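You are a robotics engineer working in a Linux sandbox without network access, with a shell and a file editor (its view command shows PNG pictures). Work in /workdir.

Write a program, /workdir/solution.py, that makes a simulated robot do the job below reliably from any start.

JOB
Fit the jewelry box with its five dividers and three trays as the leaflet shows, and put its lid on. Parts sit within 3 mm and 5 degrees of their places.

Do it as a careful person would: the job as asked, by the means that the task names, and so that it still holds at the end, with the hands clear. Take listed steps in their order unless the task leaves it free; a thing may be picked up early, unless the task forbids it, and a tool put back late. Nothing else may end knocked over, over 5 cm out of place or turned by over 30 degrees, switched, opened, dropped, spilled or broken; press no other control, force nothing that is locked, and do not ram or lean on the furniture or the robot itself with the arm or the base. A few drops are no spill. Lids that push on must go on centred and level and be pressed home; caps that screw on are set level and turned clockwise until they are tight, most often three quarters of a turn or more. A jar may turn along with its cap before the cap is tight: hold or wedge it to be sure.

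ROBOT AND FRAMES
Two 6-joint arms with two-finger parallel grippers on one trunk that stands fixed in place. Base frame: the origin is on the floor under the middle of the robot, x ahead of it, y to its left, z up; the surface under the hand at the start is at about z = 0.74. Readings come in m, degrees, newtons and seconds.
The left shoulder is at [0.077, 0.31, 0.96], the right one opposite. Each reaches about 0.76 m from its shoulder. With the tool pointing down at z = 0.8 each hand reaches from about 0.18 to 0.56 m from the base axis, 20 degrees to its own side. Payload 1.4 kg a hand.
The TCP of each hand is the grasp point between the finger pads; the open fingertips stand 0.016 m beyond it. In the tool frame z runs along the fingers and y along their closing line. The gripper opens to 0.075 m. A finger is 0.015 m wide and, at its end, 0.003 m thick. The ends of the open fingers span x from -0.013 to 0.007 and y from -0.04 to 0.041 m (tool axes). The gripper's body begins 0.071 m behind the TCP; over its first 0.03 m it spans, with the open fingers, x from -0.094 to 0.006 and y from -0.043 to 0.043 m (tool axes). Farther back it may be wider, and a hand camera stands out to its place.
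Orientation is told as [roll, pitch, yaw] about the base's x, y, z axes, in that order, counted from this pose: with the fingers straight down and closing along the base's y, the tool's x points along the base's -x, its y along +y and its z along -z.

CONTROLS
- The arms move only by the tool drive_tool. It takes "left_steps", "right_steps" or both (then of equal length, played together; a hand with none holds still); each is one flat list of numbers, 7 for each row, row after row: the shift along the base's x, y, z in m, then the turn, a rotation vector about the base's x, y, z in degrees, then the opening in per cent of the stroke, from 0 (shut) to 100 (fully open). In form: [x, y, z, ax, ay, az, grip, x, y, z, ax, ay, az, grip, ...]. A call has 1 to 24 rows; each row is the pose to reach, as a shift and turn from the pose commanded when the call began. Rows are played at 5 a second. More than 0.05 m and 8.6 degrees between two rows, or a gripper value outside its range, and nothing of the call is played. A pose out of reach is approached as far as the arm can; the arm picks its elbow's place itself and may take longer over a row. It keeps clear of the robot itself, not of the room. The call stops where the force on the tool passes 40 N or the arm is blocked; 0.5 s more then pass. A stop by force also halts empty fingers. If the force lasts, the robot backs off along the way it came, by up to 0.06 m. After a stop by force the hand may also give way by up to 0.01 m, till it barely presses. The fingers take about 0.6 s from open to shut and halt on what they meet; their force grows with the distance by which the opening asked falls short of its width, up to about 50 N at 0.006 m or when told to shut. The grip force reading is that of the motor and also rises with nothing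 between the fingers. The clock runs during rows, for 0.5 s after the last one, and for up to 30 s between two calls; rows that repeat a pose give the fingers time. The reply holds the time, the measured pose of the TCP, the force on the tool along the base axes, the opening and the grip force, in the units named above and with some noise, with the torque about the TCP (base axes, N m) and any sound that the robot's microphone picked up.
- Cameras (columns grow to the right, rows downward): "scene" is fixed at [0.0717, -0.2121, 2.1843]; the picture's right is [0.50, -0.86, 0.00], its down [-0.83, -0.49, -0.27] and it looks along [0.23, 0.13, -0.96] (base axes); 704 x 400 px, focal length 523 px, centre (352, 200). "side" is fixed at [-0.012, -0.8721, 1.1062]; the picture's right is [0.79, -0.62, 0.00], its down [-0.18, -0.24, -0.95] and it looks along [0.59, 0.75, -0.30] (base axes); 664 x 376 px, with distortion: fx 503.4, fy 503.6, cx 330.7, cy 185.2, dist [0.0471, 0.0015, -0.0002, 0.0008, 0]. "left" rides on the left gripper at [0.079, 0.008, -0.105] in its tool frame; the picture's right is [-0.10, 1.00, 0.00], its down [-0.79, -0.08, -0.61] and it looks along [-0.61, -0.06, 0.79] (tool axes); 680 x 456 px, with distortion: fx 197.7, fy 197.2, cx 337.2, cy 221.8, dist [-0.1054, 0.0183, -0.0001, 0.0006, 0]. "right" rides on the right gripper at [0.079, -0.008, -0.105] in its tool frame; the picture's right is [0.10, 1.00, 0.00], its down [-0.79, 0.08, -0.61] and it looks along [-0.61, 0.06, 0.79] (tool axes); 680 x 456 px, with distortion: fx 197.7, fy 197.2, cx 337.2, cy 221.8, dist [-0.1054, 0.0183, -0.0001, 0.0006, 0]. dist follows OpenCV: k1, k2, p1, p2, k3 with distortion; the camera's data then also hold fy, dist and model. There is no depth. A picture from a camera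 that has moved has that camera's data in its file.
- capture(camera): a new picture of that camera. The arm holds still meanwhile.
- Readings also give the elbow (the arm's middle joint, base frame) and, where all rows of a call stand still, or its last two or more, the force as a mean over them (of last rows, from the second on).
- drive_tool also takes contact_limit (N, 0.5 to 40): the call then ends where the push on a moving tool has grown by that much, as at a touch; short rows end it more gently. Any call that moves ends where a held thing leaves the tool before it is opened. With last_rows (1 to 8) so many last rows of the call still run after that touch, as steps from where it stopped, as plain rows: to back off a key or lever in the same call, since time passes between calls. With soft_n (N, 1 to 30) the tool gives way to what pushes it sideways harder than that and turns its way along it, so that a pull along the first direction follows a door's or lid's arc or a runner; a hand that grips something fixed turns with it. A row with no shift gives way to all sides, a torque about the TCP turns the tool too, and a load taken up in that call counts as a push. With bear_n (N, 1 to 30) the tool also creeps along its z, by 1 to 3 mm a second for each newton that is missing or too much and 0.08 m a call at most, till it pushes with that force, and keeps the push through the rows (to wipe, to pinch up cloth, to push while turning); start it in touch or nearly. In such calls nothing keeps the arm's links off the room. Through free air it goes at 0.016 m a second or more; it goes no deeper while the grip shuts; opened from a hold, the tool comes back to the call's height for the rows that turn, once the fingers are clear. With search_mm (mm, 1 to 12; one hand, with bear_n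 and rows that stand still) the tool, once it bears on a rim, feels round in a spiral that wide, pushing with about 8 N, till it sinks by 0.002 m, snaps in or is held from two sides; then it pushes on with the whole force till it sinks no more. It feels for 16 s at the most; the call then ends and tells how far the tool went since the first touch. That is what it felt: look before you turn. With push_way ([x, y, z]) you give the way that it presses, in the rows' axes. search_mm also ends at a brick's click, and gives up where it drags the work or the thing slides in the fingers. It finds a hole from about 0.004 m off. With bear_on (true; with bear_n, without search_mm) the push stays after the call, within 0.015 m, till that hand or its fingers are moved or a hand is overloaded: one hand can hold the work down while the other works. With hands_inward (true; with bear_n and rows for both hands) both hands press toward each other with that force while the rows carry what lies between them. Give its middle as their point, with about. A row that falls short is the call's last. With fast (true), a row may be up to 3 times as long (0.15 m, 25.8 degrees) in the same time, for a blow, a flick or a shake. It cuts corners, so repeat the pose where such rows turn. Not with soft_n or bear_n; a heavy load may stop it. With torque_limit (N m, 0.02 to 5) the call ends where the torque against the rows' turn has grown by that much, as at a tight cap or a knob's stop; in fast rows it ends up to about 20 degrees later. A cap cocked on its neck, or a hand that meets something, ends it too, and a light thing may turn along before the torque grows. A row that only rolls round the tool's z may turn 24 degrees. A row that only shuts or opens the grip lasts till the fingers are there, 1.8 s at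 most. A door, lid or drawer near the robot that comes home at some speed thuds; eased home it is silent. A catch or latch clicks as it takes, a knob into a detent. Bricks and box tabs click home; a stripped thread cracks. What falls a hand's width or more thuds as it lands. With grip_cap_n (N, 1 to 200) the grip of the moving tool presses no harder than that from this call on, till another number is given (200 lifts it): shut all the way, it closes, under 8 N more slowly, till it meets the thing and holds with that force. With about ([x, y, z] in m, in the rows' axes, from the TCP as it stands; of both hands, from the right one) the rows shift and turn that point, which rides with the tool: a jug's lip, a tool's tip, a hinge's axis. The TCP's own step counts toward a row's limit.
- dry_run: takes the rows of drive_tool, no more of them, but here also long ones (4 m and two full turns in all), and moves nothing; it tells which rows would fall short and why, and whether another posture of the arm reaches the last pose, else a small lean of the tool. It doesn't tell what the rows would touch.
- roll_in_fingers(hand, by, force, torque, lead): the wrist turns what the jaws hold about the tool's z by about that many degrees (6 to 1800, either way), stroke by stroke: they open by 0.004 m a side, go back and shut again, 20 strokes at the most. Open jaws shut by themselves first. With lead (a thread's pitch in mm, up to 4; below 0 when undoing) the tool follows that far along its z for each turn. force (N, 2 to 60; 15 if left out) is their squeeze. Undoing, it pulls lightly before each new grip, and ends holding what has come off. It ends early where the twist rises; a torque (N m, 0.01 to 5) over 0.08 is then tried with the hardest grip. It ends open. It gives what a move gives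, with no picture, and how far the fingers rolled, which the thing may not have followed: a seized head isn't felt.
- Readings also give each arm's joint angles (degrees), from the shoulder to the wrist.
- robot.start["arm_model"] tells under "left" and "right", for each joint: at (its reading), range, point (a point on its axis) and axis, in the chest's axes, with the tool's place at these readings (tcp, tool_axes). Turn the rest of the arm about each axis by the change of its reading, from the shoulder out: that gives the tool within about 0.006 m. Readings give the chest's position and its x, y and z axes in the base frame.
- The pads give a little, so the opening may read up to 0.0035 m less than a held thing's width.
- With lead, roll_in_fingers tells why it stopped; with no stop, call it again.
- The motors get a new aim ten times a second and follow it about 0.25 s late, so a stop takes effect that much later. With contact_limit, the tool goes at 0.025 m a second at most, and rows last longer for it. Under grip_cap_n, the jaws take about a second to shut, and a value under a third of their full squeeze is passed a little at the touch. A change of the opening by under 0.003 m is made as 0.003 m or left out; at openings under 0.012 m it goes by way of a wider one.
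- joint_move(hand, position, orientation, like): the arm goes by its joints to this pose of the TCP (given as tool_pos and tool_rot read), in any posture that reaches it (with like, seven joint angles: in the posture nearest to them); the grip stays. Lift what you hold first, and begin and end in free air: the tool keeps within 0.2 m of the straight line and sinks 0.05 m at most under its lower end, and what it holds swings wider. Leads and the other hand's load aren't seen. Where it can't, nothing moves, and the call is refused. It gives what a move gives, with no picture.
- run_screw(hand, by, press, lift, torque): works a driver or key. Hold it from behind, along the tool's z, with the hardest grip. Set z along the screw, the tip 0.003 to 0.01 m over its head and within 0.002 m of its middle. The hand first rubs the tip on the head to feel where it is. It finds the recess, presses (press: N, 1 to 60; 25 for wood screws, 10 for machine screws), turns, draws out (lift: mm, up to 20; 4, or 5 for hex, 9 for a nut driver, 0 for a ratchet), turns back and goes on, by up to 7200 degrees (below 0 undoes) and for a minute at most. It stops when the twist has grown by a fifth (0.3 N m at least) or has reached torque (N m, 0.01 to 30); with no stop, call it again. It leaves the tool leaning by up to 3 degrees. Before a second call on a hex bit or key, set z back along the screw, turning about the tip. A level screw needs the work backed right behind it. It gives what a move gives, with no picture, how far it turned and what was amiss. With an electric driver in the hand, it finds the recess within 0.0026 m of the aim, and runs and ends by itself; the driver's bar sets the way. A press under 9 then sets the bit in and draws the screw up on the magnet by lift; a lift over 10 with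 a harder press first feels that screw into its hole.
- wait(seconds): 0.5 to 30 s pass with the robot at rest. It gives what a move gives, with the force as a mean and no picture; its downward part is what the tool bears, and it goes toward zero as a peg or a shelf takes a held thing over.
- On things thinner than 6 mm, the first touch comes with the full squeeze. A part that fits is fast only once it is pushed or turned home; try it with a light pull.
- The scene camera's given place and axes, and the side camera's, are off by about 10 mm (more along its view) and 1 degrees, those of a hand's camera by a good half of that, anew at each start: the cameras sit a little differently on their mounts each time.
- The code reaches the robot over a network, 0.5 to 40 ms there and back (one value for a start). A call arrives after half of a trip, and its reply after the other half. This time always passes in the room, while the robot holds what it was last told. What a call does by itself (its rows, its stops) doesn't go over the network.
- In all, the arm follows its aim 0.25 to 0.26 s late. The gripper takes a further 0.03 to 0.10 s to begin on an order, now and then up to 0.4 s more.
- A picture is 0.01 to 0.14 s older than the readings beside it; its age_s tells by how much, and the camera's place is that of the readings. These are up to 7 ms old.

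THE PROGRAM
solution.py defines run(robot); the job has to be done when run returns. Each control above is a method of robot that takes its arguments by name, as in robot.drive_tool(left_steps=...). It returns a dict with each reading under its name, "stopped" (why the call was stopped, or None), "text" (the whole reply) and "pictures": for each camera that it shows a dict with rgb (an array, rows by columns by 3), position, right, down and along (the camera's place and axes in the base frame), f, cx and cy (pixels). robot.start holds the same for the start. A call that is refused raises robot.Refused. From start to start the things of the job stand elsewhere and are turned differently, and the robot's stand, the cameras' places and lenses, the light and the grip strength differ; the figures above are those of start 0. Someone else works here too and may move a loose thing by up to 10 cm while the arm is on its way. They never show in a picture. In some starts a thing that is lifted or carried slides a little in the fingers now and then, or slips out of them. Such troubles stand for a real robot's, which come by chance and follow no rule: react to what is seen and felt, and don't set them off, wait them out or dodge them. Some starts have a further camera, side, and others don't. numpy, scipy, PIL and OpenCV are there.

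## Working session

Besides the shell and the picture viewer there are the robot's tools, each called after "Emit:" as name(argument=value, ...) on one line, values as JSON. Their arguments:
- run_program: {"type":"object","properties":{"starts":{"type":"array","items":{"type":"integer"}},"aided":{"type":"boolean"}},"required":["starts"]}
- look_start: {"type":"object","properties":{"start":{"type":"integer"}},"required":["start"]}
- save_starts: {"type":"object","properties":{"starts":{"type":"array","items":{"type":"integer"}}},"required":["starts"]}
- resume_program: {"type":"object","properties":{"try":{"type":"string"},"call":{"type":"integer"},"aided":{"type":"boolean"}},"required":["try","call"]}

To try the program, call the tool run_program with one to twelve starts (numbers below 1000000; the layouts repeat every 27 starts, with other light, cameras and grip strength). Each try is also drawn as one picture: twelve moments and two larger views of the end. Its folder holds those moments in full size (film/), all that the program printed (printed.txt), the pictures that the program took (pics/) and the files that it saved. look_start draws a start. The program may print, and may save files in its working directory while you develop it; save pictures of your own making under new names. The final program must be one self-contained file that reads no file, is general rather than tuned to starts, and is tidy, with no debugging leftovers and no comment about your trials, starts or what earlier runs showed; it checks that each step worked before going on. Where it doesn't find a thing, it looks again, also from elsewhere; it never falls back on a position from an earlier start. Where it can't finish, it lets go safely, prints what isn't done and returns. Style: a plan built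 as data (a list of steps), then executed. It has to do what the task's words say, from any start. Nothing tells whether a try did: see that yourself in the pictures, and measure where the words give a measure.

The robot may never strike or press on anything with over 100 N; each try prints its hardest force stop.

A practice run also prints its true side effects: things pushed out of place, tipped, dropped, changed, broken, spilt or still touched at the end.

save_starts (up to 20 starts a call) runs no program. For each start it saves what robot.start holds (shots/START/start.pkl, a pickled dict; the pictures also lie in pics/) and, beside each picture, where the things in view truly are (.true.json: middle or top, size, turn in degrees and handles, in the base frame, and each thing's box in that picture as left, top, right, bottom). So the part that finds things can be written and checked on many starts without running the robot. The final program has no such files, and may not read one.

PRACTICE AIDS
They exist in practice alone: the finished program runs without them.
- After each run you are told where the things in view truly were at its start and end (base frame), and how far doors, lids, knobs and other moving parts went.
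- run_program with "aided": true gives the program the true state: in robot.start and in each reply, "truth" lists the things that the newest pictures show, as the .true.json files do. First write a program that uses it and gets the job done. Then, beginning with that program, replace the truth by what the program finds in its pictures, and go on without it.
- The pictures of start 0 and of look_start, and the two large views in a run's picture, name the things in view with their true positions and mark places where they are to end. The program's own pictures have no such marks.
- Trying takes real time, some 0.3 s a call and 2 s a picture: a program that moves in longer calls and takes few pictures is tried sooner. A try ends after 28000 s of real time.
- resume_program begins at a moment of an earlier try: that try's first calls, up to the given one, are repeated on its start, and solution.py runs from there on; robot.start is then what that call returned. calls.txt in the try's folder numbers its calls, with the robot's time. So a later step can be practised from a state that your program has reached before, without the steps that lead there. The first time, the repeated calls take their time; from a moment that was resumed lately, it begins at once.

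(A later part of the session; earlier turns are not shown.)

```bash
cd /workdir; ls src tmp runs | head -150; wc -l src/*.py
```

```text
runs:
003_start6
004_start0
005_start0
006_start3
006_start6
007_start0
008_start0
009_start0
010_start11
010_start3
011_start11
012_start11
013_start11
014_start0

src:
a_geometry.py
b_shapes.py
c_vision.py
d_spot.py
e_things.py
f_arm.py
g_cell.py
h_work.py
z_dev.py

tmp:
a.png
b.png
base.py
base2.py
boxviews.pkl
boxviews2.pkl
c.png
dev.py
fake.py
fing.py
fing2.py
fingV.pkl
geo1.py
geo2.py
geo3.py
geo4.py
geo5.py
grip.py
kin.py
kin0.py
m0.png
m1.png
m2.png
main.py
mont.py
plan0.py
reach.py
t_body.py
t_body2.py
t_f.py
t_joint.py
t_meet.py
t_mount.py
t_plan.py
t_reach.py
t_servo.py
t_servo2.py
t_servo3.py
t_servo4.py
t_site.py
t_spot.py
vis.py
x_meet.py
x_servo.py
  130 src/a_geometry.py
  135 src/b_shapes.py
  264 src/c_vision.py
   96 src/d_spot.py
   75 src/e_things.py
  152 src/f_arm.py
  225 src/g_cell.py
  375 src/h_work.py
  111 src/z_dev.py
 1563 total
```

```bash
cd /workdir; cat src/a_geometry.py src/b_shapes.py src/e_things.py
```

```text
"""Fit a jewelry box with its dividers and trays and put its lid on.

The scene camera finds the things roughly. Their edges in the hand cameras then
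give their poses, which one Kalman filter keeps together with the errors of both
hands. Lengths are in metres, except in the tables of shapes and grips (mm).
"""
import functools
import itertools
from dataclasses import dataclass

import cv2
import numpy as np
from scipy.spatial.transform import Rotation

MM, DEG = 1e-3, np.pi / 180
TABLE = 0.74
SIDE = {"left": 1, "right": -1}


# ---------------------------------------------------------------- geometry

def rot(vector):
    return Rotation.from_rotvec(vector).as_matrix()


def pose(p=(0, 0, 0), R=np.eye(3)):
    T = np.eye(4)
    T[:3, :3], T[:3, 3] = R, p
    return T


def shift(x=0.0, y=0.0, z=0.0):
    return pose((x, y, z))


def turn(axis, degrees):
    i, j = {"x": (1, 2), "y": (2, 0), "z": (0, 1)}[axis]
    T = np.eye(4)
    T[i, i] = T[j, j] = np.cos(degrees * DEG)
    T[j, i] = np.sin(degrees * DEG)
    T[i, j] = -T[j, i]
    return T


def flat(x, y, z, yaw):
    return shift(x, y, z) @ turn("z", yaw)


def yaw_of(T):
    return np.arctan2(T[1, 0], T[0, 0]) / DEG


def inv(T):
    return pose(-T[:3, :3].T @ T[:3, 3], T[:3, :3].T)


def apply(T, points):
    return points @ T[:3, :3].T + T[:3, 3]


def as_pose(step):
    return pose(step[:3], rot(step[3:]))


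def as_step(T):
    return np.r_[T[:3, 3], Rotation.from_matrix(T[:3, :3]).as_rotvec()]


def between(A, B):
    """Shift and rotation vector from pose A to pose B, in the axes that both are given in."""
    return as_step(pose(B[:3, 3] - A[:3, 3], B[:3, :3] @ A[:3, :3].T))


def moved(T, step):
    return pose(T[:3, 3] + step[:3], rot(step[3:]) @ T[:3, :3])


def carry_over(X):
    """The matrix that turns a small step about the axes of the pose X into one about the axes that X is given in."""
    R = X[:3, :3]
    return np.block([[R, np.cross(X[:3, 3], R.T).T], [0 * R, R]])


def spread(*values):
    """Standard deviations of a pose from three values in mm and three in degrees."""
    return np.array(values) * np.repeat([MM, DEG], 3)


def unit(vectors):
    return vectors / (np.linalg.norm(vectors, axis=-1, keepdims=True) + 1e-12)


DOWN = turn("y", 180)


# ---------------------------------------------------------------- kinematics

UPPER_ARM, FOREARM, WRIST = 0.264, np.array([-0.06, 0, 0.245]), 0.074
TOOL = np.array([0.044, 0, 0.1663])
JOINT_RANGE = np.array([[-145, -85, 5, -85, 5, -115], [170, 115, 172, 85, 175, 115]])


def joints_for(hand, T):
    """Joint angles for a tool pose, and the margin (degrees) to the nearest limit of reach."""
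    side = SIDE[hand]
    wrist = T[:3, 3] - T[:3, :3] @ TOOL - [0.06, 0.3 * side, 0.96]
    azimuth = np.arctan2(wrist[1], wrist[0])
    R = turn("z", -azimuth / DEG)[:3, :3] @ T[:3, :3]
    pitch = np.arctan2(R[0, 2], R[2, 2]) % (2 * np.pi)
    out = np.hypot(*wrist[:2]) - 0.02 - WRIST * np.sin(pitch)
    up = wrist[2] - WRIST * np.cos(pitch)
    fore = np.linalg.norm(FOREARM)
    cosine = (out ** 2 + up ** 2 - UPPER_ARM ** 2 - fore ** 2) / (2 * UPPER_ARM * fore)
    bend = np.arccos(np.clip(cosine, -1, 1))
    shoulder = np.arctan2(out, up) - np.arctan2(fore * np.sin(bend), UPPER_ARM + fore * np.cos(bend))
    elbow = bend + np.arctan2(-FOREARM[0], FOREARM[2])
    q = np.array([-side * azimuth, shoulder, elbow, pitch - shoulder - elbow,
                  np.pi / 2 + side * np.arcsin(np.clip(R[1, 2], -1, 1)),
                  -side * np.arctan2(R[1, 0], R[1, 1])]) / DEG
    return q, min((q - JOINT_RANGE[0]).min(), (JOINT_RANGE[1] - q).min(), (0.985 - cosine) * 120)


def tool_at(hand, q):
    side = SIDE[hand]
    T = shift(0.06, 0.3 * side, 0.96) @ turn("z", -side * q[0]) @ shift(x=0.02)
    T = T @ turn("y", q[1]) @ shift(z=UPPER_ARM) @ turn("y", q[2]) @ pose(FOREARM)
    T = T @ turn("y", q[3]) @ shift(z=WRIST)
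    return T @ turn("x", -side * (q[4] - 90)) @ turn("z", -side * q[5]) @ pose(TOOL)


# ---------------------------------------------------------------- shapes

# Colour of upward and of upright faces against the table: lightness, warmth, greenness (logarithms).
PAINTS = {
    "table": ((0, 0, 0), (0, 0, 0)),
    "board": ((-0.25, -0.55, 0), (-1.0, -0.4, 0)),
    "walnut": ((-1.0, 1.1, -0.25), (-2.2, 1.2, -0.3)),
    "bottom": ((-1.9, 1.1, -0.25), (-2.2, 1.2, -0.3)),
    "maple": ((0.95, 0.3, -0.05), (-0.2, 0.5, -0.05)),
    "cherry": ((0.0, 1.7, -0.2), (-1.3, 1.9, -0.3)),
    "red": ((-1.5, 2.0, -1.2), (-1.3, 1.9, -0.3)),
    "green": ((-1.3, -0.35, 0.8), (-1.3, 1.9, -0.3)),
    "blue": ((-1.2, -1.9, -0.5), (-1.3, 1.9, -0.3)),
    "robot": ((-2.5, 0, 0), (-2.5, 0, 0)),
}
PAINT = {name: index for index, name in enumerate(PAINTS)}
COLOURS = np.array(list(PAINTS.values()), float)


class Shape:
    """A union of blocks, each given as (x range, y range, z range, paint)."""

    def __init__(self, blocks):
        corners = np.sort([block[:3] for block in blocks], axis=2) * MM
        self.lo, self.hi = corners[..., 0], corners[..., 1]
        self.paint = np.array([PAINT[block[3]] for block in blocks])
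        self.bounds = np.array([self.lo.min(0), self.hi.max(0)])
        self.corners = np.array(list(itertools.product(*self.bounds.T)))

    def depth(self, points):
        """How deep each point lies in each block (negative outside)."""
        return np.minimum(points[..., None, :] - self.lo, self.hi - points[..., None, :]).min(-1)

    def outline(self, step):
        """Points on the blocks' edges and the axis along which each edge runs."""
        found = []
        for lo, hi in zip(self.lo, self.hi):
            for axis in range(3):
                count = max(1, round((hi[axis] - lo[axis]) / step))
                ranges = list(zip(lo, hi))
                ranges[axis] = lo[axis] + (np.arange(count) + 0.5) / count * (hi[axis] - lo[axis])
                found += [(*point, axis) for point in itertools.product(*ranges)]
        found = np.array(found)
        return found[:, :3], found[:, 3].astype(int)

    def with_edges(self, step=3 * MM):
        """Keep samples of the edges that can show: those where the surface bends."""
        points, axes = self.outline(step)
        u, v = np.eye(3)[(axes + 1) % 3], np.eye(3)[(axes + 2) % 3]
        filled = sum((self.depth(points + 1e-5 * (a * u + b * v)) > 0).any(1).astype(int)
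                     for a in (-1, 1) for b in (-1, 1))
        self.points, self.along = points[filled % 2 == 1], np.eye(3)[axes[filled % 2 == 1]]
        return self

    def cast(self, T, eye, rays):
        """Range, paint and uprightness of the face that each ray meets first."""
        origin, way = apply(inv(T), eye), (rays @ T[:3, :3])[:, None] + 1e-12
        a, b = (self.lo - origin) / way, (self.hi - origin) / way
        entry = np.minimum(a, b)
        near, far = entry.max(2), np.maximum(a, b).min(2)
        near = np.where((near < far) & (near > 0), near, np.inf)
        each, block = np.arange(len(rays)), near.argmin(1)
        return near[each, block], self.paint[block], abs(T[2, entry[each, block].argmax(1)]) < 0.7


def both(half):
    return -half, half


def spans(half, gaps, width):
    """The stretches from -half to half that the gaps leave."""
    ends = [-half] + [gap + side * width / 2 for gap in gaps for side in (-1, 1)] + [half]
    return list(zip(ends[::2], ends[1::2]))


SHORT_GROOVES, LONG_GROOVES = (-45, 0, 45), (-20.5, 20.5)
BOX_FLOOR, BOX_RIM, DIVIDER_HEIGHT, TRAY_HEIGHT = 8, 62, 27.5, 18


def box_shape():
    wall = (BOX_FLOOR, BOX_RIM)
    blocks = [(both(100), both(70), (0, BOX_FLOOR), "bottom")]
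    for s in (-1, 1):
        blocks += [((92.7 * s, 100 * s), both(70), wall, "walnut"), (both(92.7), (62.7 * s, 70 * s), wall, "walnut")]
        blocks += [(x, (59.7 * s, 62.7 * s), wall, "walnut") for x in spans(89.7, SHORT_GROOVES, 7.7)]
        blocks += [((89.7 * s, 92.7 * s), y, wall, "walnut") for y in spans(62.7, LONG_GROOVES, 7.7)]
    return Shape(blocks).with_edges()


def divider_shape(length, slots, back, teeth):
    blocks = [(both(length / 2), both(2.8), back, "maple")]
    return Shape(blocks + [(x, both(2.8), teeth, "maple") for x in spans(length / 2, slots, 7.3)]).with_edges(2 * MM)


def tray_shape(lining):
    wall = (3.5, TRAY_HEIGHT)
    blocks = [(both(29), both(58), (0, 3.5), lining), (both(25.5), both(2.8), wall, "cherry")]
    for s in (-1, 1):
        blocks += [((25.5 * s, 29 * s), both(58), wall, "cherry"), (both(25.5), (54.5 * s, 58 * s), wall, "cherry")]
    return Shape(blocks).with_edges(2 * MM)


def lid_shape():
    return Shape([(both(88.5), both(58.5), (0, 6), "maple"), (both(100), both(70), (6, 14), "maple"),
                  (both(27.5), both(7), (14, 33), "walnut")]).with_edges()


BOARD = Shape([(both(140), both(160), (0, 9), "board")])


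def gripper_shape(width, with_camera=True):
    """A close hull of the fingers, the gripper's body and its camera, in the tool frame."""
    blocks = [((-95, 8), both(47), (-101, -59), "robot"), ((-80, -8), both(40), (-280, -101), "robot")]
    blocks += [((-8, 102), both(24), (-150, -92), "robot")] * with_camera
    for s in (-1, 1):
        inner = s * width / MM / 2
        for back, thick, z in ((-9, 3.5, (10, 16.5)), (-18, 5.3, (0, 10)), (-30, 7.7, (-13, 0)),
                               (-46, 16, (-33, -13)), (-65, 26, (-59, -33))):
            blocks.append(((back, 6), (inner, inner + s * thick), z, "robot"))
    return Shape(blocks)


@functools.cache
def gripper_points(width):
    return gripper_shape(width).outline(12 * MM)[0]


# A finger's outline as its camera sees it: corners (y from the pad's face) and the way out of the finger.
FINGER_OUTLINE = (
    ([(5.3, 2.2, 15.9), (5.6, 3.3, 11.3), (5.8, 7.5, -13), (6, 15.8, -33), (5.8, 24.3, -53)], (0, 1, 0)),
    ([(0, 0.2, 14.4), (-6.2, 0.2, 13.7), (-18, 0.2, 0.3), (-32, 1.1, -15.6), (-43, 1.5, -30)], (-1, 0, 1)),
    ([(4.5, 0.2, 15.8), (4.5, 1.2, 15.6)], (0.3, 0, 1)),
)


# ---------------------------------------------------------------- the things of the job

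@dataclass(frozen=True)
class Kind:
    name: str
    shape: Shape
    stand: float    # height of its foot above the table at the start (mm)
    slack: tuple    # doubt of that height (mm) and of its tilt about x and y (degrees)
    grips: tuple = ()   # fingertip point x, y, z (mm), the tool's yaw, the width held (mm), reluctance
    pitch: float = 0    # the forward lean of the tool that suits it best
    ledges: tuple = ()  # heights over its place (mm) at which it can catch on the way in


TRAY_GRIPS = ((0, 0, 8, 0, 5.6, 0), *((0, y, 8, 0, 3.5, 3) for y in both(56.25)),
              *((x, y, 8, 90, 3.5, 3) for x in both(27.25) for y in both(28)))
BOX_GRIPS = (*((0, y, 42, 0, 10.3, 0) for y in both(64.85)), *((x, 0, 42, 90, 10.3, 0) for x in both(94.85)))
KINDS = {kind.name: kind for kind in (
    Kind("box", box_shape(), 0, (0.5, 0.15, 0.15), BOX_GRIPS, 10),
    Kind("board", BOARD, 0, (0.5, 0.15, 0.15)),
    Kind("long", divider_shape(183, SHORT_GROOVES, (0, 13.2), (13.2, DIVIDER_HEIGHT)), 9, (0.5, 3, 0.3),
         ((0, 0, 9, 0, 5.6, 0),), 0, (54,)),
    Kind("short", divider_shape(122.6, LONG_GROOVES, (14.3, DIVIDER_HEIGHT), (0, 14.3)), 9, (0.5, 3, 0.3),
         ((0, 0, 12, 0, 5.6, 0),), 0, (54, 27.5, 13.2)),
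    *(Kind(colour, tray_shape(colour), 5, (4, 4, 6), TRAY_GRIPS, 10, (26.5, 18))
      for colour in ("red", "green", "blue")),
    Kind("lid", lid_shape(), 6, (4, 2.5, 3), ((0, 0, 19, 0, 14, 0), (0, 0, 19, 90, 55, 2)), 15, (6,)),
)}
COUNTS = {"box": 1, "board": 2, "long": 2, "short": 3, "red": 1, "green": 1, "blue": 1, "lid": 1}
ROLLS = dict.fromkeys(("long", "short"), (0, *(side * roll for roll in range(3, 25, 3) for side in (-1, 1))))


class Thing(Frame):
    """Its parent is None while it lies loose, a tool frame while held, and the box once it is put in."""

    def __init__(self, kind):
        super().__init__()
        self.kind, self.shape = kind, kind.shape
        self.located = False
        self.place = None


@dataclass
class Grasp:
    arm: "Arm"
    tool: np.ndarray    # the tool's pose in the thing's frame once it is held
    width: float
    roll: float         # how far the tool leans sideways from that pose while it takes the thing
    cost: float

    def taking(self, T):
        tips = shift(z=10 * MM)
        return T @ self.tool @ tips @ turn("x", self.roll) @ inv(tips)

    def opening(self, extra):
        return min(self.width + extra * MM, STROKE)


def grip_pose(x, y, z, yaw, pitch):
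    z += 8 * abs(np.sin(pitch * DEG))
    return flat(x * MM, y * MM, z * MM, yaw) @ turn("y", -pitch) @ DOWN @ shift(3 * MM, 0, -16 * MM)


def footprint(shape, T, step=0.012):
    """Points round the foot of a shape's bounding box."""
    (x0, y0, _), (x1, y1, _) = shape.bounds
    corners = np.array([[x0, y0, 0], [x1, y0, 0], [x1, y1, 0], [x0, y1, 0], [x0, y0, 0]])
    sides = [np.linspace(a, b, int(np.linalg.norm(b - a) / step) + 2) for a, b in zip(corners, corners[1:])]
    return apply(T, np.concatenate(sides + [np.zeros((1, 3))]))


def gap(shape, T, points):
    """The least level distance of points from a shape's bounding box (negative inside)."""
    return (abs(apply(inv(T), points)[:, :2]) - shape.bounds[1, :2]).max(1).min()
```

```bash
cd /workdir; cat src/f_arm.py src/g_cell.py
```

```text
# ---------------------------------------------------------------- the arms

STROKE = 0.075
CARRY_HEIGHT = TABLE + 0.085
UP = np.array([0, 0, 1.0])
STEERING = np.array([0.35] * 5 + [0.7])     # the share of a miss that one step makes up; more makes soft joints hunt
PRESS = 2.5 * MM                            # a tool that falls this far behind its aim is held up
ARMS_APART = 0.055
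GRIPPER_BALLS = MM * np.array([(-44, 0, -190, 45), (-44, 0, -130, 50), (-50, 0, -85, 62), (-5, 0, -85, 50),
                               (40, 0, -120, 30), (82, 0, -112, 32), (-15, 0, -40, 42), (-3, 0, 0, 22)])


class Trouble(Exception):
    """A step did not work out."""


def arm_balls(hand, T):
    """Balls (x, y, z, radius) that enclose an arm whose tool is at T."""
    q = joints_for(hand, T)[0]
    shoulder = shift(0.06, 0.3 * SIDE[hand], 0.96) @ turn("z", -SIDE[hand] * q[0]) @ shift(x=0.02) @ turn("y", q[1])
    forearm = shoulder @ shift(z=UPPER_ARM) @ turn("y", q[2])
    centres = apply(forearm, np.linspace([-0.03, 0, 0], FOREARM, 6))
    return np.r_[np.c_[centres, np.full(6, 0.05)], np.c_[apply(T, GRIPPER_BALLS[:, :3]), GRIPPER_BALLS[:, 3]]]


def ball_gap(a, b):
    return (np.linalg.norm(a[:, None, :3] - b[:, :3], axis=2) - a[:, None, 3] - b[:, 3]).min()


def trunk_gap(T):
    """How far a gripper at T keeps ahead of the robot's trunk, or above it."""
    x, _, z = apply(T, GRIPPER_BALLS[:, :3]).T - GRIPPER_BALLS[:, 3]
    return np.maximum(x - 0.15, z - 0.93).min()


def line(A, B, step):
    """Poses on the straight way from A to B."""
    way = between(A, B)
    count = int(max(np.linalg.norm(way[:3]) / step, np.linalg.norm(way[3:]) / (4 * DEG))) + 1
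    return [moved(A, way * k / count) for k in range(1, count + 1)]


class Arm:
    """One arm. Poses are true ones; `read` and `aim` are those of its motors."""

    def __init__(self, robot, hand, belief):
        self.robot, self.hand, self.belief = robot, hand, belief
        self.read = self.aim = self.reading(robot.start)
        self.width = self.opening = robot.start[f"{hand}_gripper_width"]
        self.error = Frame(pose(self.read[:3, 3]))
        self.tool = Frame(pose(R=self.read[:3, :3]), self.error)
        self.camera = Frame(parent=self.tool)
        self.trail = np.zeros(3)    # how far the tool falls behind its aim in free air
        self.held = self.grasp = self.view = self.white = None
        belief.reset(self.error, spread(5, 5, 3, 2.2, 2.2, 3))

    def reading(self, reply):
        R = Rotation.from_euler("xyz", reply[f"{self.hand}_tool_rot"], degrees=True).as_matrix()
        return pose(reply[f"{self.hand}_tool_pos"], R @ DOWN[:3, :3])

    def take_in(self, reply):
        read = self.reading(reply)
        step = between(self.read, read)
        way = np.linalg.norm(step[:3]) / 0.2 + np.linalg.norm(step[3:]) / (80 * DEG)
        self.belief.loosen(self.error, spread(2, 2, 1.5, 0.5, 0.5, 0.4) * np.sqrt(min(way, 2) + 0.01))
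        self.error.local = pose(self.error.local[:3, 3] + step[:3], self.error.local[:3, :3])
        self.read, self.tool.local, self.width = read, pose(R=read[:3, :3]), reply[f"{self.hand}_gripper_width"]

    def as_read(self, T):
        return pose(T[:3, 3] - self.error.local[:3, 3] + self.read[:3, 3], self.error.local[:3, :3].T @ T[:3, :3])

    def margin(self, *poses):
        """How far the worst of some poses is from the limits of reach, in degrees."""
        return min(min(joints_for(self.hand, T)[1], trunk_gap(T) / MM) for T in map(self.as_read, poses))

    def balls(self, T):
        return arm_balls(self.hand, self.as_read(T))

    def lowest(self, T):
        """The height of the lowest point of the gripper and of what it holds, with the tool at T."""
        points = np.array([(0, -self.width / 2, 0.017), (0, self.width / 2, 0.017), (0.1, 0, -0.092)])
        if self.held:
            points = np.r_[points, apply(self.held.local, self.held.shape.corners)]
        return apply(T, points)[:, 2].min()

    def lag(self):
        return self.aim[:3, 3] - self.read[:3, 3]

    def play(self, aims, **options):
        """Drive through poses of the motors."""
        for first in range(0, len(aims), 24):
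            part = aims[first:first + 24]
            rows = [[*between(self.aim, T) / np.repeat([1, DEG], 3), 100 * min(self.opening / STROKE, 1)] for T in part]
            reply = self.robot.drive_tool(**{f"{self.hand}_steps": [float(v) for v in np.ravel(rows)]}, **options)
            self.take_in(reply)
            self.aim = part[-1]
            if reply["stopped"] or "out of reach" in reply["text"]:
                self.aim = self.read
                raise Trouble(f"the {self.hand} arm stopped: {reply['stopped'] or 'out of reach'}")

    def set_opening(self, opening, **options):
        self.opening = opening
        self.play([self.aim] * 3, **options)

    def sweep(self, T, pace=1.0):
        """Poses of the motors on the way to T by the joints, kept as high as its ends or the carrying height."""
        start, end = (joints_for(self.hand, P)[0] for P in (self.aim, self.as_read(T)))
        fine = [tool_at(self.hand, q) for q in np.linspace(start, end, 12)]
        steps = np.array([between(a, b) for a, b in zip(fine, fine[1:])]).reshape(-1, 2, 3)
        rows = 11 * (np.linalg.norm(steps, axis=2) / [0.04, 0.13]).max()
        times = np.linspace(0, 1, int(1.35 * rows / pace) + 3)[1:]
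        times = times - 0.3 * np.sin(2 * np.pi * times) / (2 * np.pi)
        poses = [tool_at(self.hand, start + t * (end - start)) for t in times]
        floor = min(CARRY_HEIGHT, self.lowest(self.aim), self.lowest(poses[-1]))
        return [shift(z=max(0, floor - self.lowest(P))) @ P for P in poses]

    def glide(self, T, step=0.008):
        """Go straight to T through free air."""
        self.play(line(self.aim, self.as_read(T), step))
        self.trail = self.lag()

    def draw(self, way, step):
        """Shift the aim, keeping the corrections that it holds."""
        self.play(line(self.aim, pose(way) @ self.aim, step))

    def lower(self, T, way=-UP, step=1.5 * MM, within=1.0, patience=2):
        """Feed the tool along a way till it is level with T, steering toward T; False if it is held up.

        Joints that keep moving one way follow small corrections best, so the feed slows but never stops.
        """
        for _ in range(60):
            miss = between(self.tool.T, T)
            ahead, pressed = miss[:3] @ way, (self.lag() - self.trail) @ way
            patience -= pressed > PRESS
            if ahead < 0.5 * MM or patience < 0:
                break
            if pressed < 0.4 * PRESS:
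                self.trail += 0.3 * pressed * way
            miss[:3] -= ahead * way
            astray = np.linalg.norm(miss[:3]) + 0.05 * abs(miss[5]) > within
            advance = 0.3 * MM if pressed > PRESS else min(step * (0.4 if astray else 1), ahead + 0.3 * MM)
            self.play([moved(self.aim, STEERING * miss + np.r_[advance * way, 0, 0, 0])])
        return ahead < 0.5 * MM

    def wiggle(self, size, turns=2):
        """Let the aim circle round where it is, rocking a little."""
        phases = np.linspace(0, 2 * np.pi * turns, 10 * turns + 1)[1:]
        sizes = size * np.minimum(1, np.minimum(phases, phases[-1] - phases) / 1.8)
        self.play([moved(self.aim, s * np.array([np.cos(a), np.sin(a), 0, 0, 0, 7 * np.sin(1.5 * a)]))
                   for a, s in zip(phases, sizes)])


# ---------------------------------------------------------------- seeing and planning

def park_pose(hand):
    return flat(0.24, 0.5 * SIDE[hand], 0.97, 20 * SIDE[hand]) @ turn("y", -10) @ DOWN


class Cell:
    """The robot and what it knows of the table."""

    def __init__(self, robot):
        self.robot, self.belief = robot, Belief()
        self.arms = [Arm(robot, hand, self.belief) for hand in SIDE]
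        self.things = [Thing(KINDS[name]) for name, count in COUNTS.items() for _ in range(count)]
        self.box = self.things[0]
        self.scene = Frame(camera_pose(robot.start["pictures"]["scene"]))
        self.belief.reset(self.scene, spread(10, 10, 20, 1.2, 1.2, 1.2))

    def other(self, arm):
        return self.arms[arm is self.arms[0]]

    def of_kind(self, *names):
        return [thing for thing in self.things if thing.kind.name in names]

    def loose(self, *names):
        return [thing for thing in self.of_kind(*names or KINDS) if thing.located and thing.parent is None]

    def bodies(self, but=None):
        return [(thing.shape, thing.T) for thing in self.things if thing.located and thing is not but]

    # -- pictures

    def picture(self, camera):
        return self.robot.capture(camera=camera)["pictures"][camera]

    def calibrate(self, arm):
        picture = self.robot.start["pictures"][arm.hand]
        for attempt in range(4):
            arm.camera.local, agreement = camera_mount(picture, arm.read, arm.width)
            arm.view = self.hand_view(arm, picture)
            arm.white = table_colour(arm.view)
            if agreement > 0.6:
                return
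            self.travel(arm, flat(0.28, 0.25 * SIDE[arm.hand], 0.88, -20 * attempt * SIDE[arm.hand]) @ DOWN)
            picture = self.picture(arm.hand)
        raise Trouble(f"the {arm.hand} camera does not show its fingers")

    def hand_view(self, arm, picture):
        view = View(picture, arm.camera)
        view.cover(gripper_shape(arm.width, with_camera=False), inv(arm.camera.local))
        return view

    def match(self, view, arm, thing):
        """Fit a thing's edges in a hand's view: True if it is there, False if not, None if too little would show."""
        other = self.other(arm)
        bodies = self.bodies() + [(gripper_shape(other.width), other.tool.T)]
        for _ in range(2):
            edges = visible_edges(view, thing.shape, thing.T, bodies)
            if len(edges.points) < 24:
                return None
            expected, doubt = inv(view.camera.T) @ thing.T, self.belief.doubt(thing, view.camera)
            fit = fit_edges(view, edges, expected, doubt)
            if fit.agreement < 0.55 or fit.surprise > 40:
                return False
            self.belief.learn(thing, view.camera, fit.M, fit.information)
            if np.linalg.norm(fit.M[:3, 3] - expected[:3, 3]) < 4 * MM:
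                break
            bodies = self.bodies() + [(gripper_shape(other.width), other.tool.T)]
        return True

    def look(self, arm, *things):
        """Take a picture with a hand's camera and fit the things in it, in their order."""
        arm.view = self.hand_view(arm, self.picture(arm.hand))
        return {thing: self.match(arm.view, arm, thing) for thing in things}

    def sight(self, view, thing, T):
        """Take in the match of a thing's pattern at the pose T."""
        kind = thing.kind
        height = T[2, 3] - TABLE - kind.stand * MM
        yaw = yaw_of(T) if not thing.located else yaw_of(thing.T) + (yaw_of(T) - yaw_of(thing.T) + 90) % 180 - 90
        seen = flat(*T[:2, 3], TABLE + kind.stand * MM, yaw if kind.name != "box" else yaw % 180 - 180)
        miss = between(thing.T, seen)
        if not thing.located or np.linalg.norm(miss[:2]) > 10 * MM or abs(miss[5]) > 6 * DEG:
            self.belief.put(thing, seen, None, spread(100, 100, *kind.slack, 30))
        else:
            self.belief.loosen(thing, spread(3, 3, 0, 0, 0, 2))
        thing.located = True
        ends = np.array([[-0.06, 0, height], [0.06, 0, height]])
        target = view.pixels(apply(inv(view.camera.T) @ seen, ends))
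        M = expected = inv(view.camera.T) @ thing.T
        sigma = (6 if kind.name in ("box", "board") else 2.5) * MM * view.focal[0] / M[2, 3]
        for _ in range(3):
            pixels, motion = view.motion(M, ends)
            M, information = adjust(M, expected, self.belief.doubt(thing, view.camera), motion.reshape(4, 6),
                                    (target - pixels).ravel(), np.full(4, sigma ** -2))
        self.belief.learn(thing, view.camera, M, information)

    def scan(self, view, white, things):
        """Find loose things by their patterns; gives those that were not found."""
        missing, taken = [], []
        for name in COUNTS:
            wanted = [thing for thing in things if thing.kind.name == name]
            found = spot(view, white, PATTERNS[name], count=len(wanted) + 3) if wanted else []
            found = [T for score, T in found if score > ENOUGH.get(name, 0.55) and self.is_clear(name, T, taken)]
            found = found[:len(wanted)]
            taken += [(name, T) for T in found]
            while found:
                thing, k = min(itertools.product(wanted, range(len(found))), key=lambda pair: (
                    np.linalg.norm(pair[0].T[:2, 3] - found[pair[1]][:2, 3]) if pair[0].located else 1))
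                self.sight(view, thing, found.pop(k))
                wanted.remove(thing)
            missing += wanted
        return missing

    def is_clear(self, name, T, taken):
        """Whether a match is not just a part of something else."""
        if name in ("box", "board"):
            return True
        others = [(KINDS[other].shape, S) for other, S in taken if other == "long" and name == "short"]
        others += [(self.box.shape, self.box.T)] * self.box.located
        return all(gap(shape, S, T[None, :3, 3]) > 8 * MM for shape, S in others)

    def survey(self):
        """Find all loose things from above, and with the hands' cameras those that do not show there."""
        for arm in self.arms:
            self.park(arm)
        view = View(self.picture("scene"), self.scene)
        missing = self.scan(view, table_colour(view), [thing for thing in self.things if thing.parent is None])
        for (x, y), arm in itertools.product(((0.36, 0.3), (0.36, 0.05), (0.3, 0.48)), self.arms):
            if missing and arm.held is None:
                self.travel(arm, flat(x, y * SIDE[arm.hand], 0.98, 0) @ turn("y", -10) @ DOWN)
                self.look(arm, *(thing for thing in self.loose("box", "lid") if thing not in missing))
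                missing = self.scan(arm.view, arm.white, missing)
                self.park(arm)
        for thing in missing:
            thing.located = False

    # -- ways through the air

    def clearance(self, arm, aims):
        other = self.other(arm)
        return min(ball_gap(arm_balls(arm.hand, P), other.balls(other.tool.T)) for P in aims)

    def travel(self, arm, T):
        """Go to T at the carrying height; the other arm makes way."""
        self.rise(arm)
        aims = arm.sweep(T, 0.7 if arm.held else 1)
        if self.clearance(arm, aims) < ARMS_APART - 0.005:
            self.park(self.other(arm))
        arm.play(aims)

    def rise(self, arm, height=CARRY_HEIGHT, way=UP):
        """Raise the hand and what it holds above a height, drawing it in where the reach asks for that."""
        up = height - arm.lowest(arm.tool.T)
        if up > 8 * MM:
            lift = way / way[2] * up
            inward = unit([0.06, 0.3 * SIDE[arm.hand], 0] - arm.tool.T[:3, 3] * [1, 1, 0])
            options = [lift + inward * back for back in np.arange(0, 0.12, 0.005)]
            lift = next((option for option in options if arm.margin(pose(option) @ arm.tool.T) > 2), lift)
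            arm.draw(lift - UP * arm.lag()[2], 0.02)

    def park(self, arm):
        if np.linalg.norm(arm.tool.T[:3, 3] - park_pose(arm.hand)[:3, 3]) > 0.05:
            self.rise(arm)
            arm.play(arm.sweep(park_pose(arm.hand)))

    # -- grasps

    def room(self, T, width, but):
        """The least distance of a gripper at T from the table and from all things but one."""
        points = apply(T, gripper_points(round(width, 3)))
        gaps = [-shape.depth(apply(inv(S), points)).max() for shape, S in self.bodies(but)
                if np.linalg.norm(S[:2, 3] - T[:2, 3]) < 0.35]
        return min(gaps + [points[:, 2].min() - TABLE])

    def strain(self, arm, poses):
        """The cost of working at poses near the end of an arm's reach."""
        margin = arm.margin(*poses)
        return np.inf if margin < 2 else max(0, 9 - margin) ** 2 / 12

    def holds(self, kind):
        """The ways to hold a kind of thing: (tool pose in its frame, width, cost)."""
        for (x, y, z, yaw, width, cost), flip, pitch in itertools.product(kind.grips, (0, 180), range(0, 51, 5)):
            yield grip_pose(x, y, z, yaw + flip, pitch), width * MM, cost + ((pitch - kind.pitch) / 15) ** 2

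    def grasps(self, thing, T, arms):
        """The grasps that reach a thing at the pose T, cheapest first."""
        found = []
        for arm, (tool, width, cost) in itertools.product(arms, self.holds(thing.kind)):
            options = []
            for roll in ROLLS.get(thing.kind.name, (0, -4, 4, -8, 8)):
                grasp = Grasp(arm, tool, width, roll, cost + (roll / 6) ** 2)
                P = grasp.taking(T)
                grasp.cost += self.strain(arm, [P, P @ shift(z=-0.06)])
                options.append(grasp)
                if grasp.cost <= cost:
                    break
            found.append(min(options, key=lambda option: option.cost))
        return sorted((grasp for grasp in found if grasp.cost < np.inf), key=lambda grasp: grasp.cost)

    def can_take(self, thing, T, grasp):
        return all(self.room(grasp.taking(T) @ shift(z=-back), grasp.opening(16), thing) > 1.5 * MM for back in (0, 0.03))

    def putting(self, arm, tool, goal, rise):
        """The cheaper of the two ways round to hold a thing at a goal: (cost, half turn)."""
        options = [(goal @ half @ tool, half) for half in (np.eye(4), turn("z", 180))]
        return min(((self.strain(arm, [P, shift(z=rise) @ P]), half) for P, half in options), key=lambda o: o[0])

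    def transfer(self, thing, T, goal):
        """The best grasp by which a thing at T can be put into the box at a goal, or None."""
        best, least = None, np.inf
        for grasp in self.grasps(thing, T, self.arms):
            if grasp.cost < least:
                cost, half = self.putting(grasp.arm, grasp.tool, goal, hover_height(thing.kind))
                if (grasp.cost + cost < least and self.can_take(thing, T, grasp)
                        and self.room(goal @ half @ grasp.tool, grasp.opening(8), thing) > 0):
                    best, least = grasp, grasp.cost + cost
        if best:
            best.cost = least
        return best


def hover_height(kind):
    return (kind.ledges[0] + 25) * MM
```

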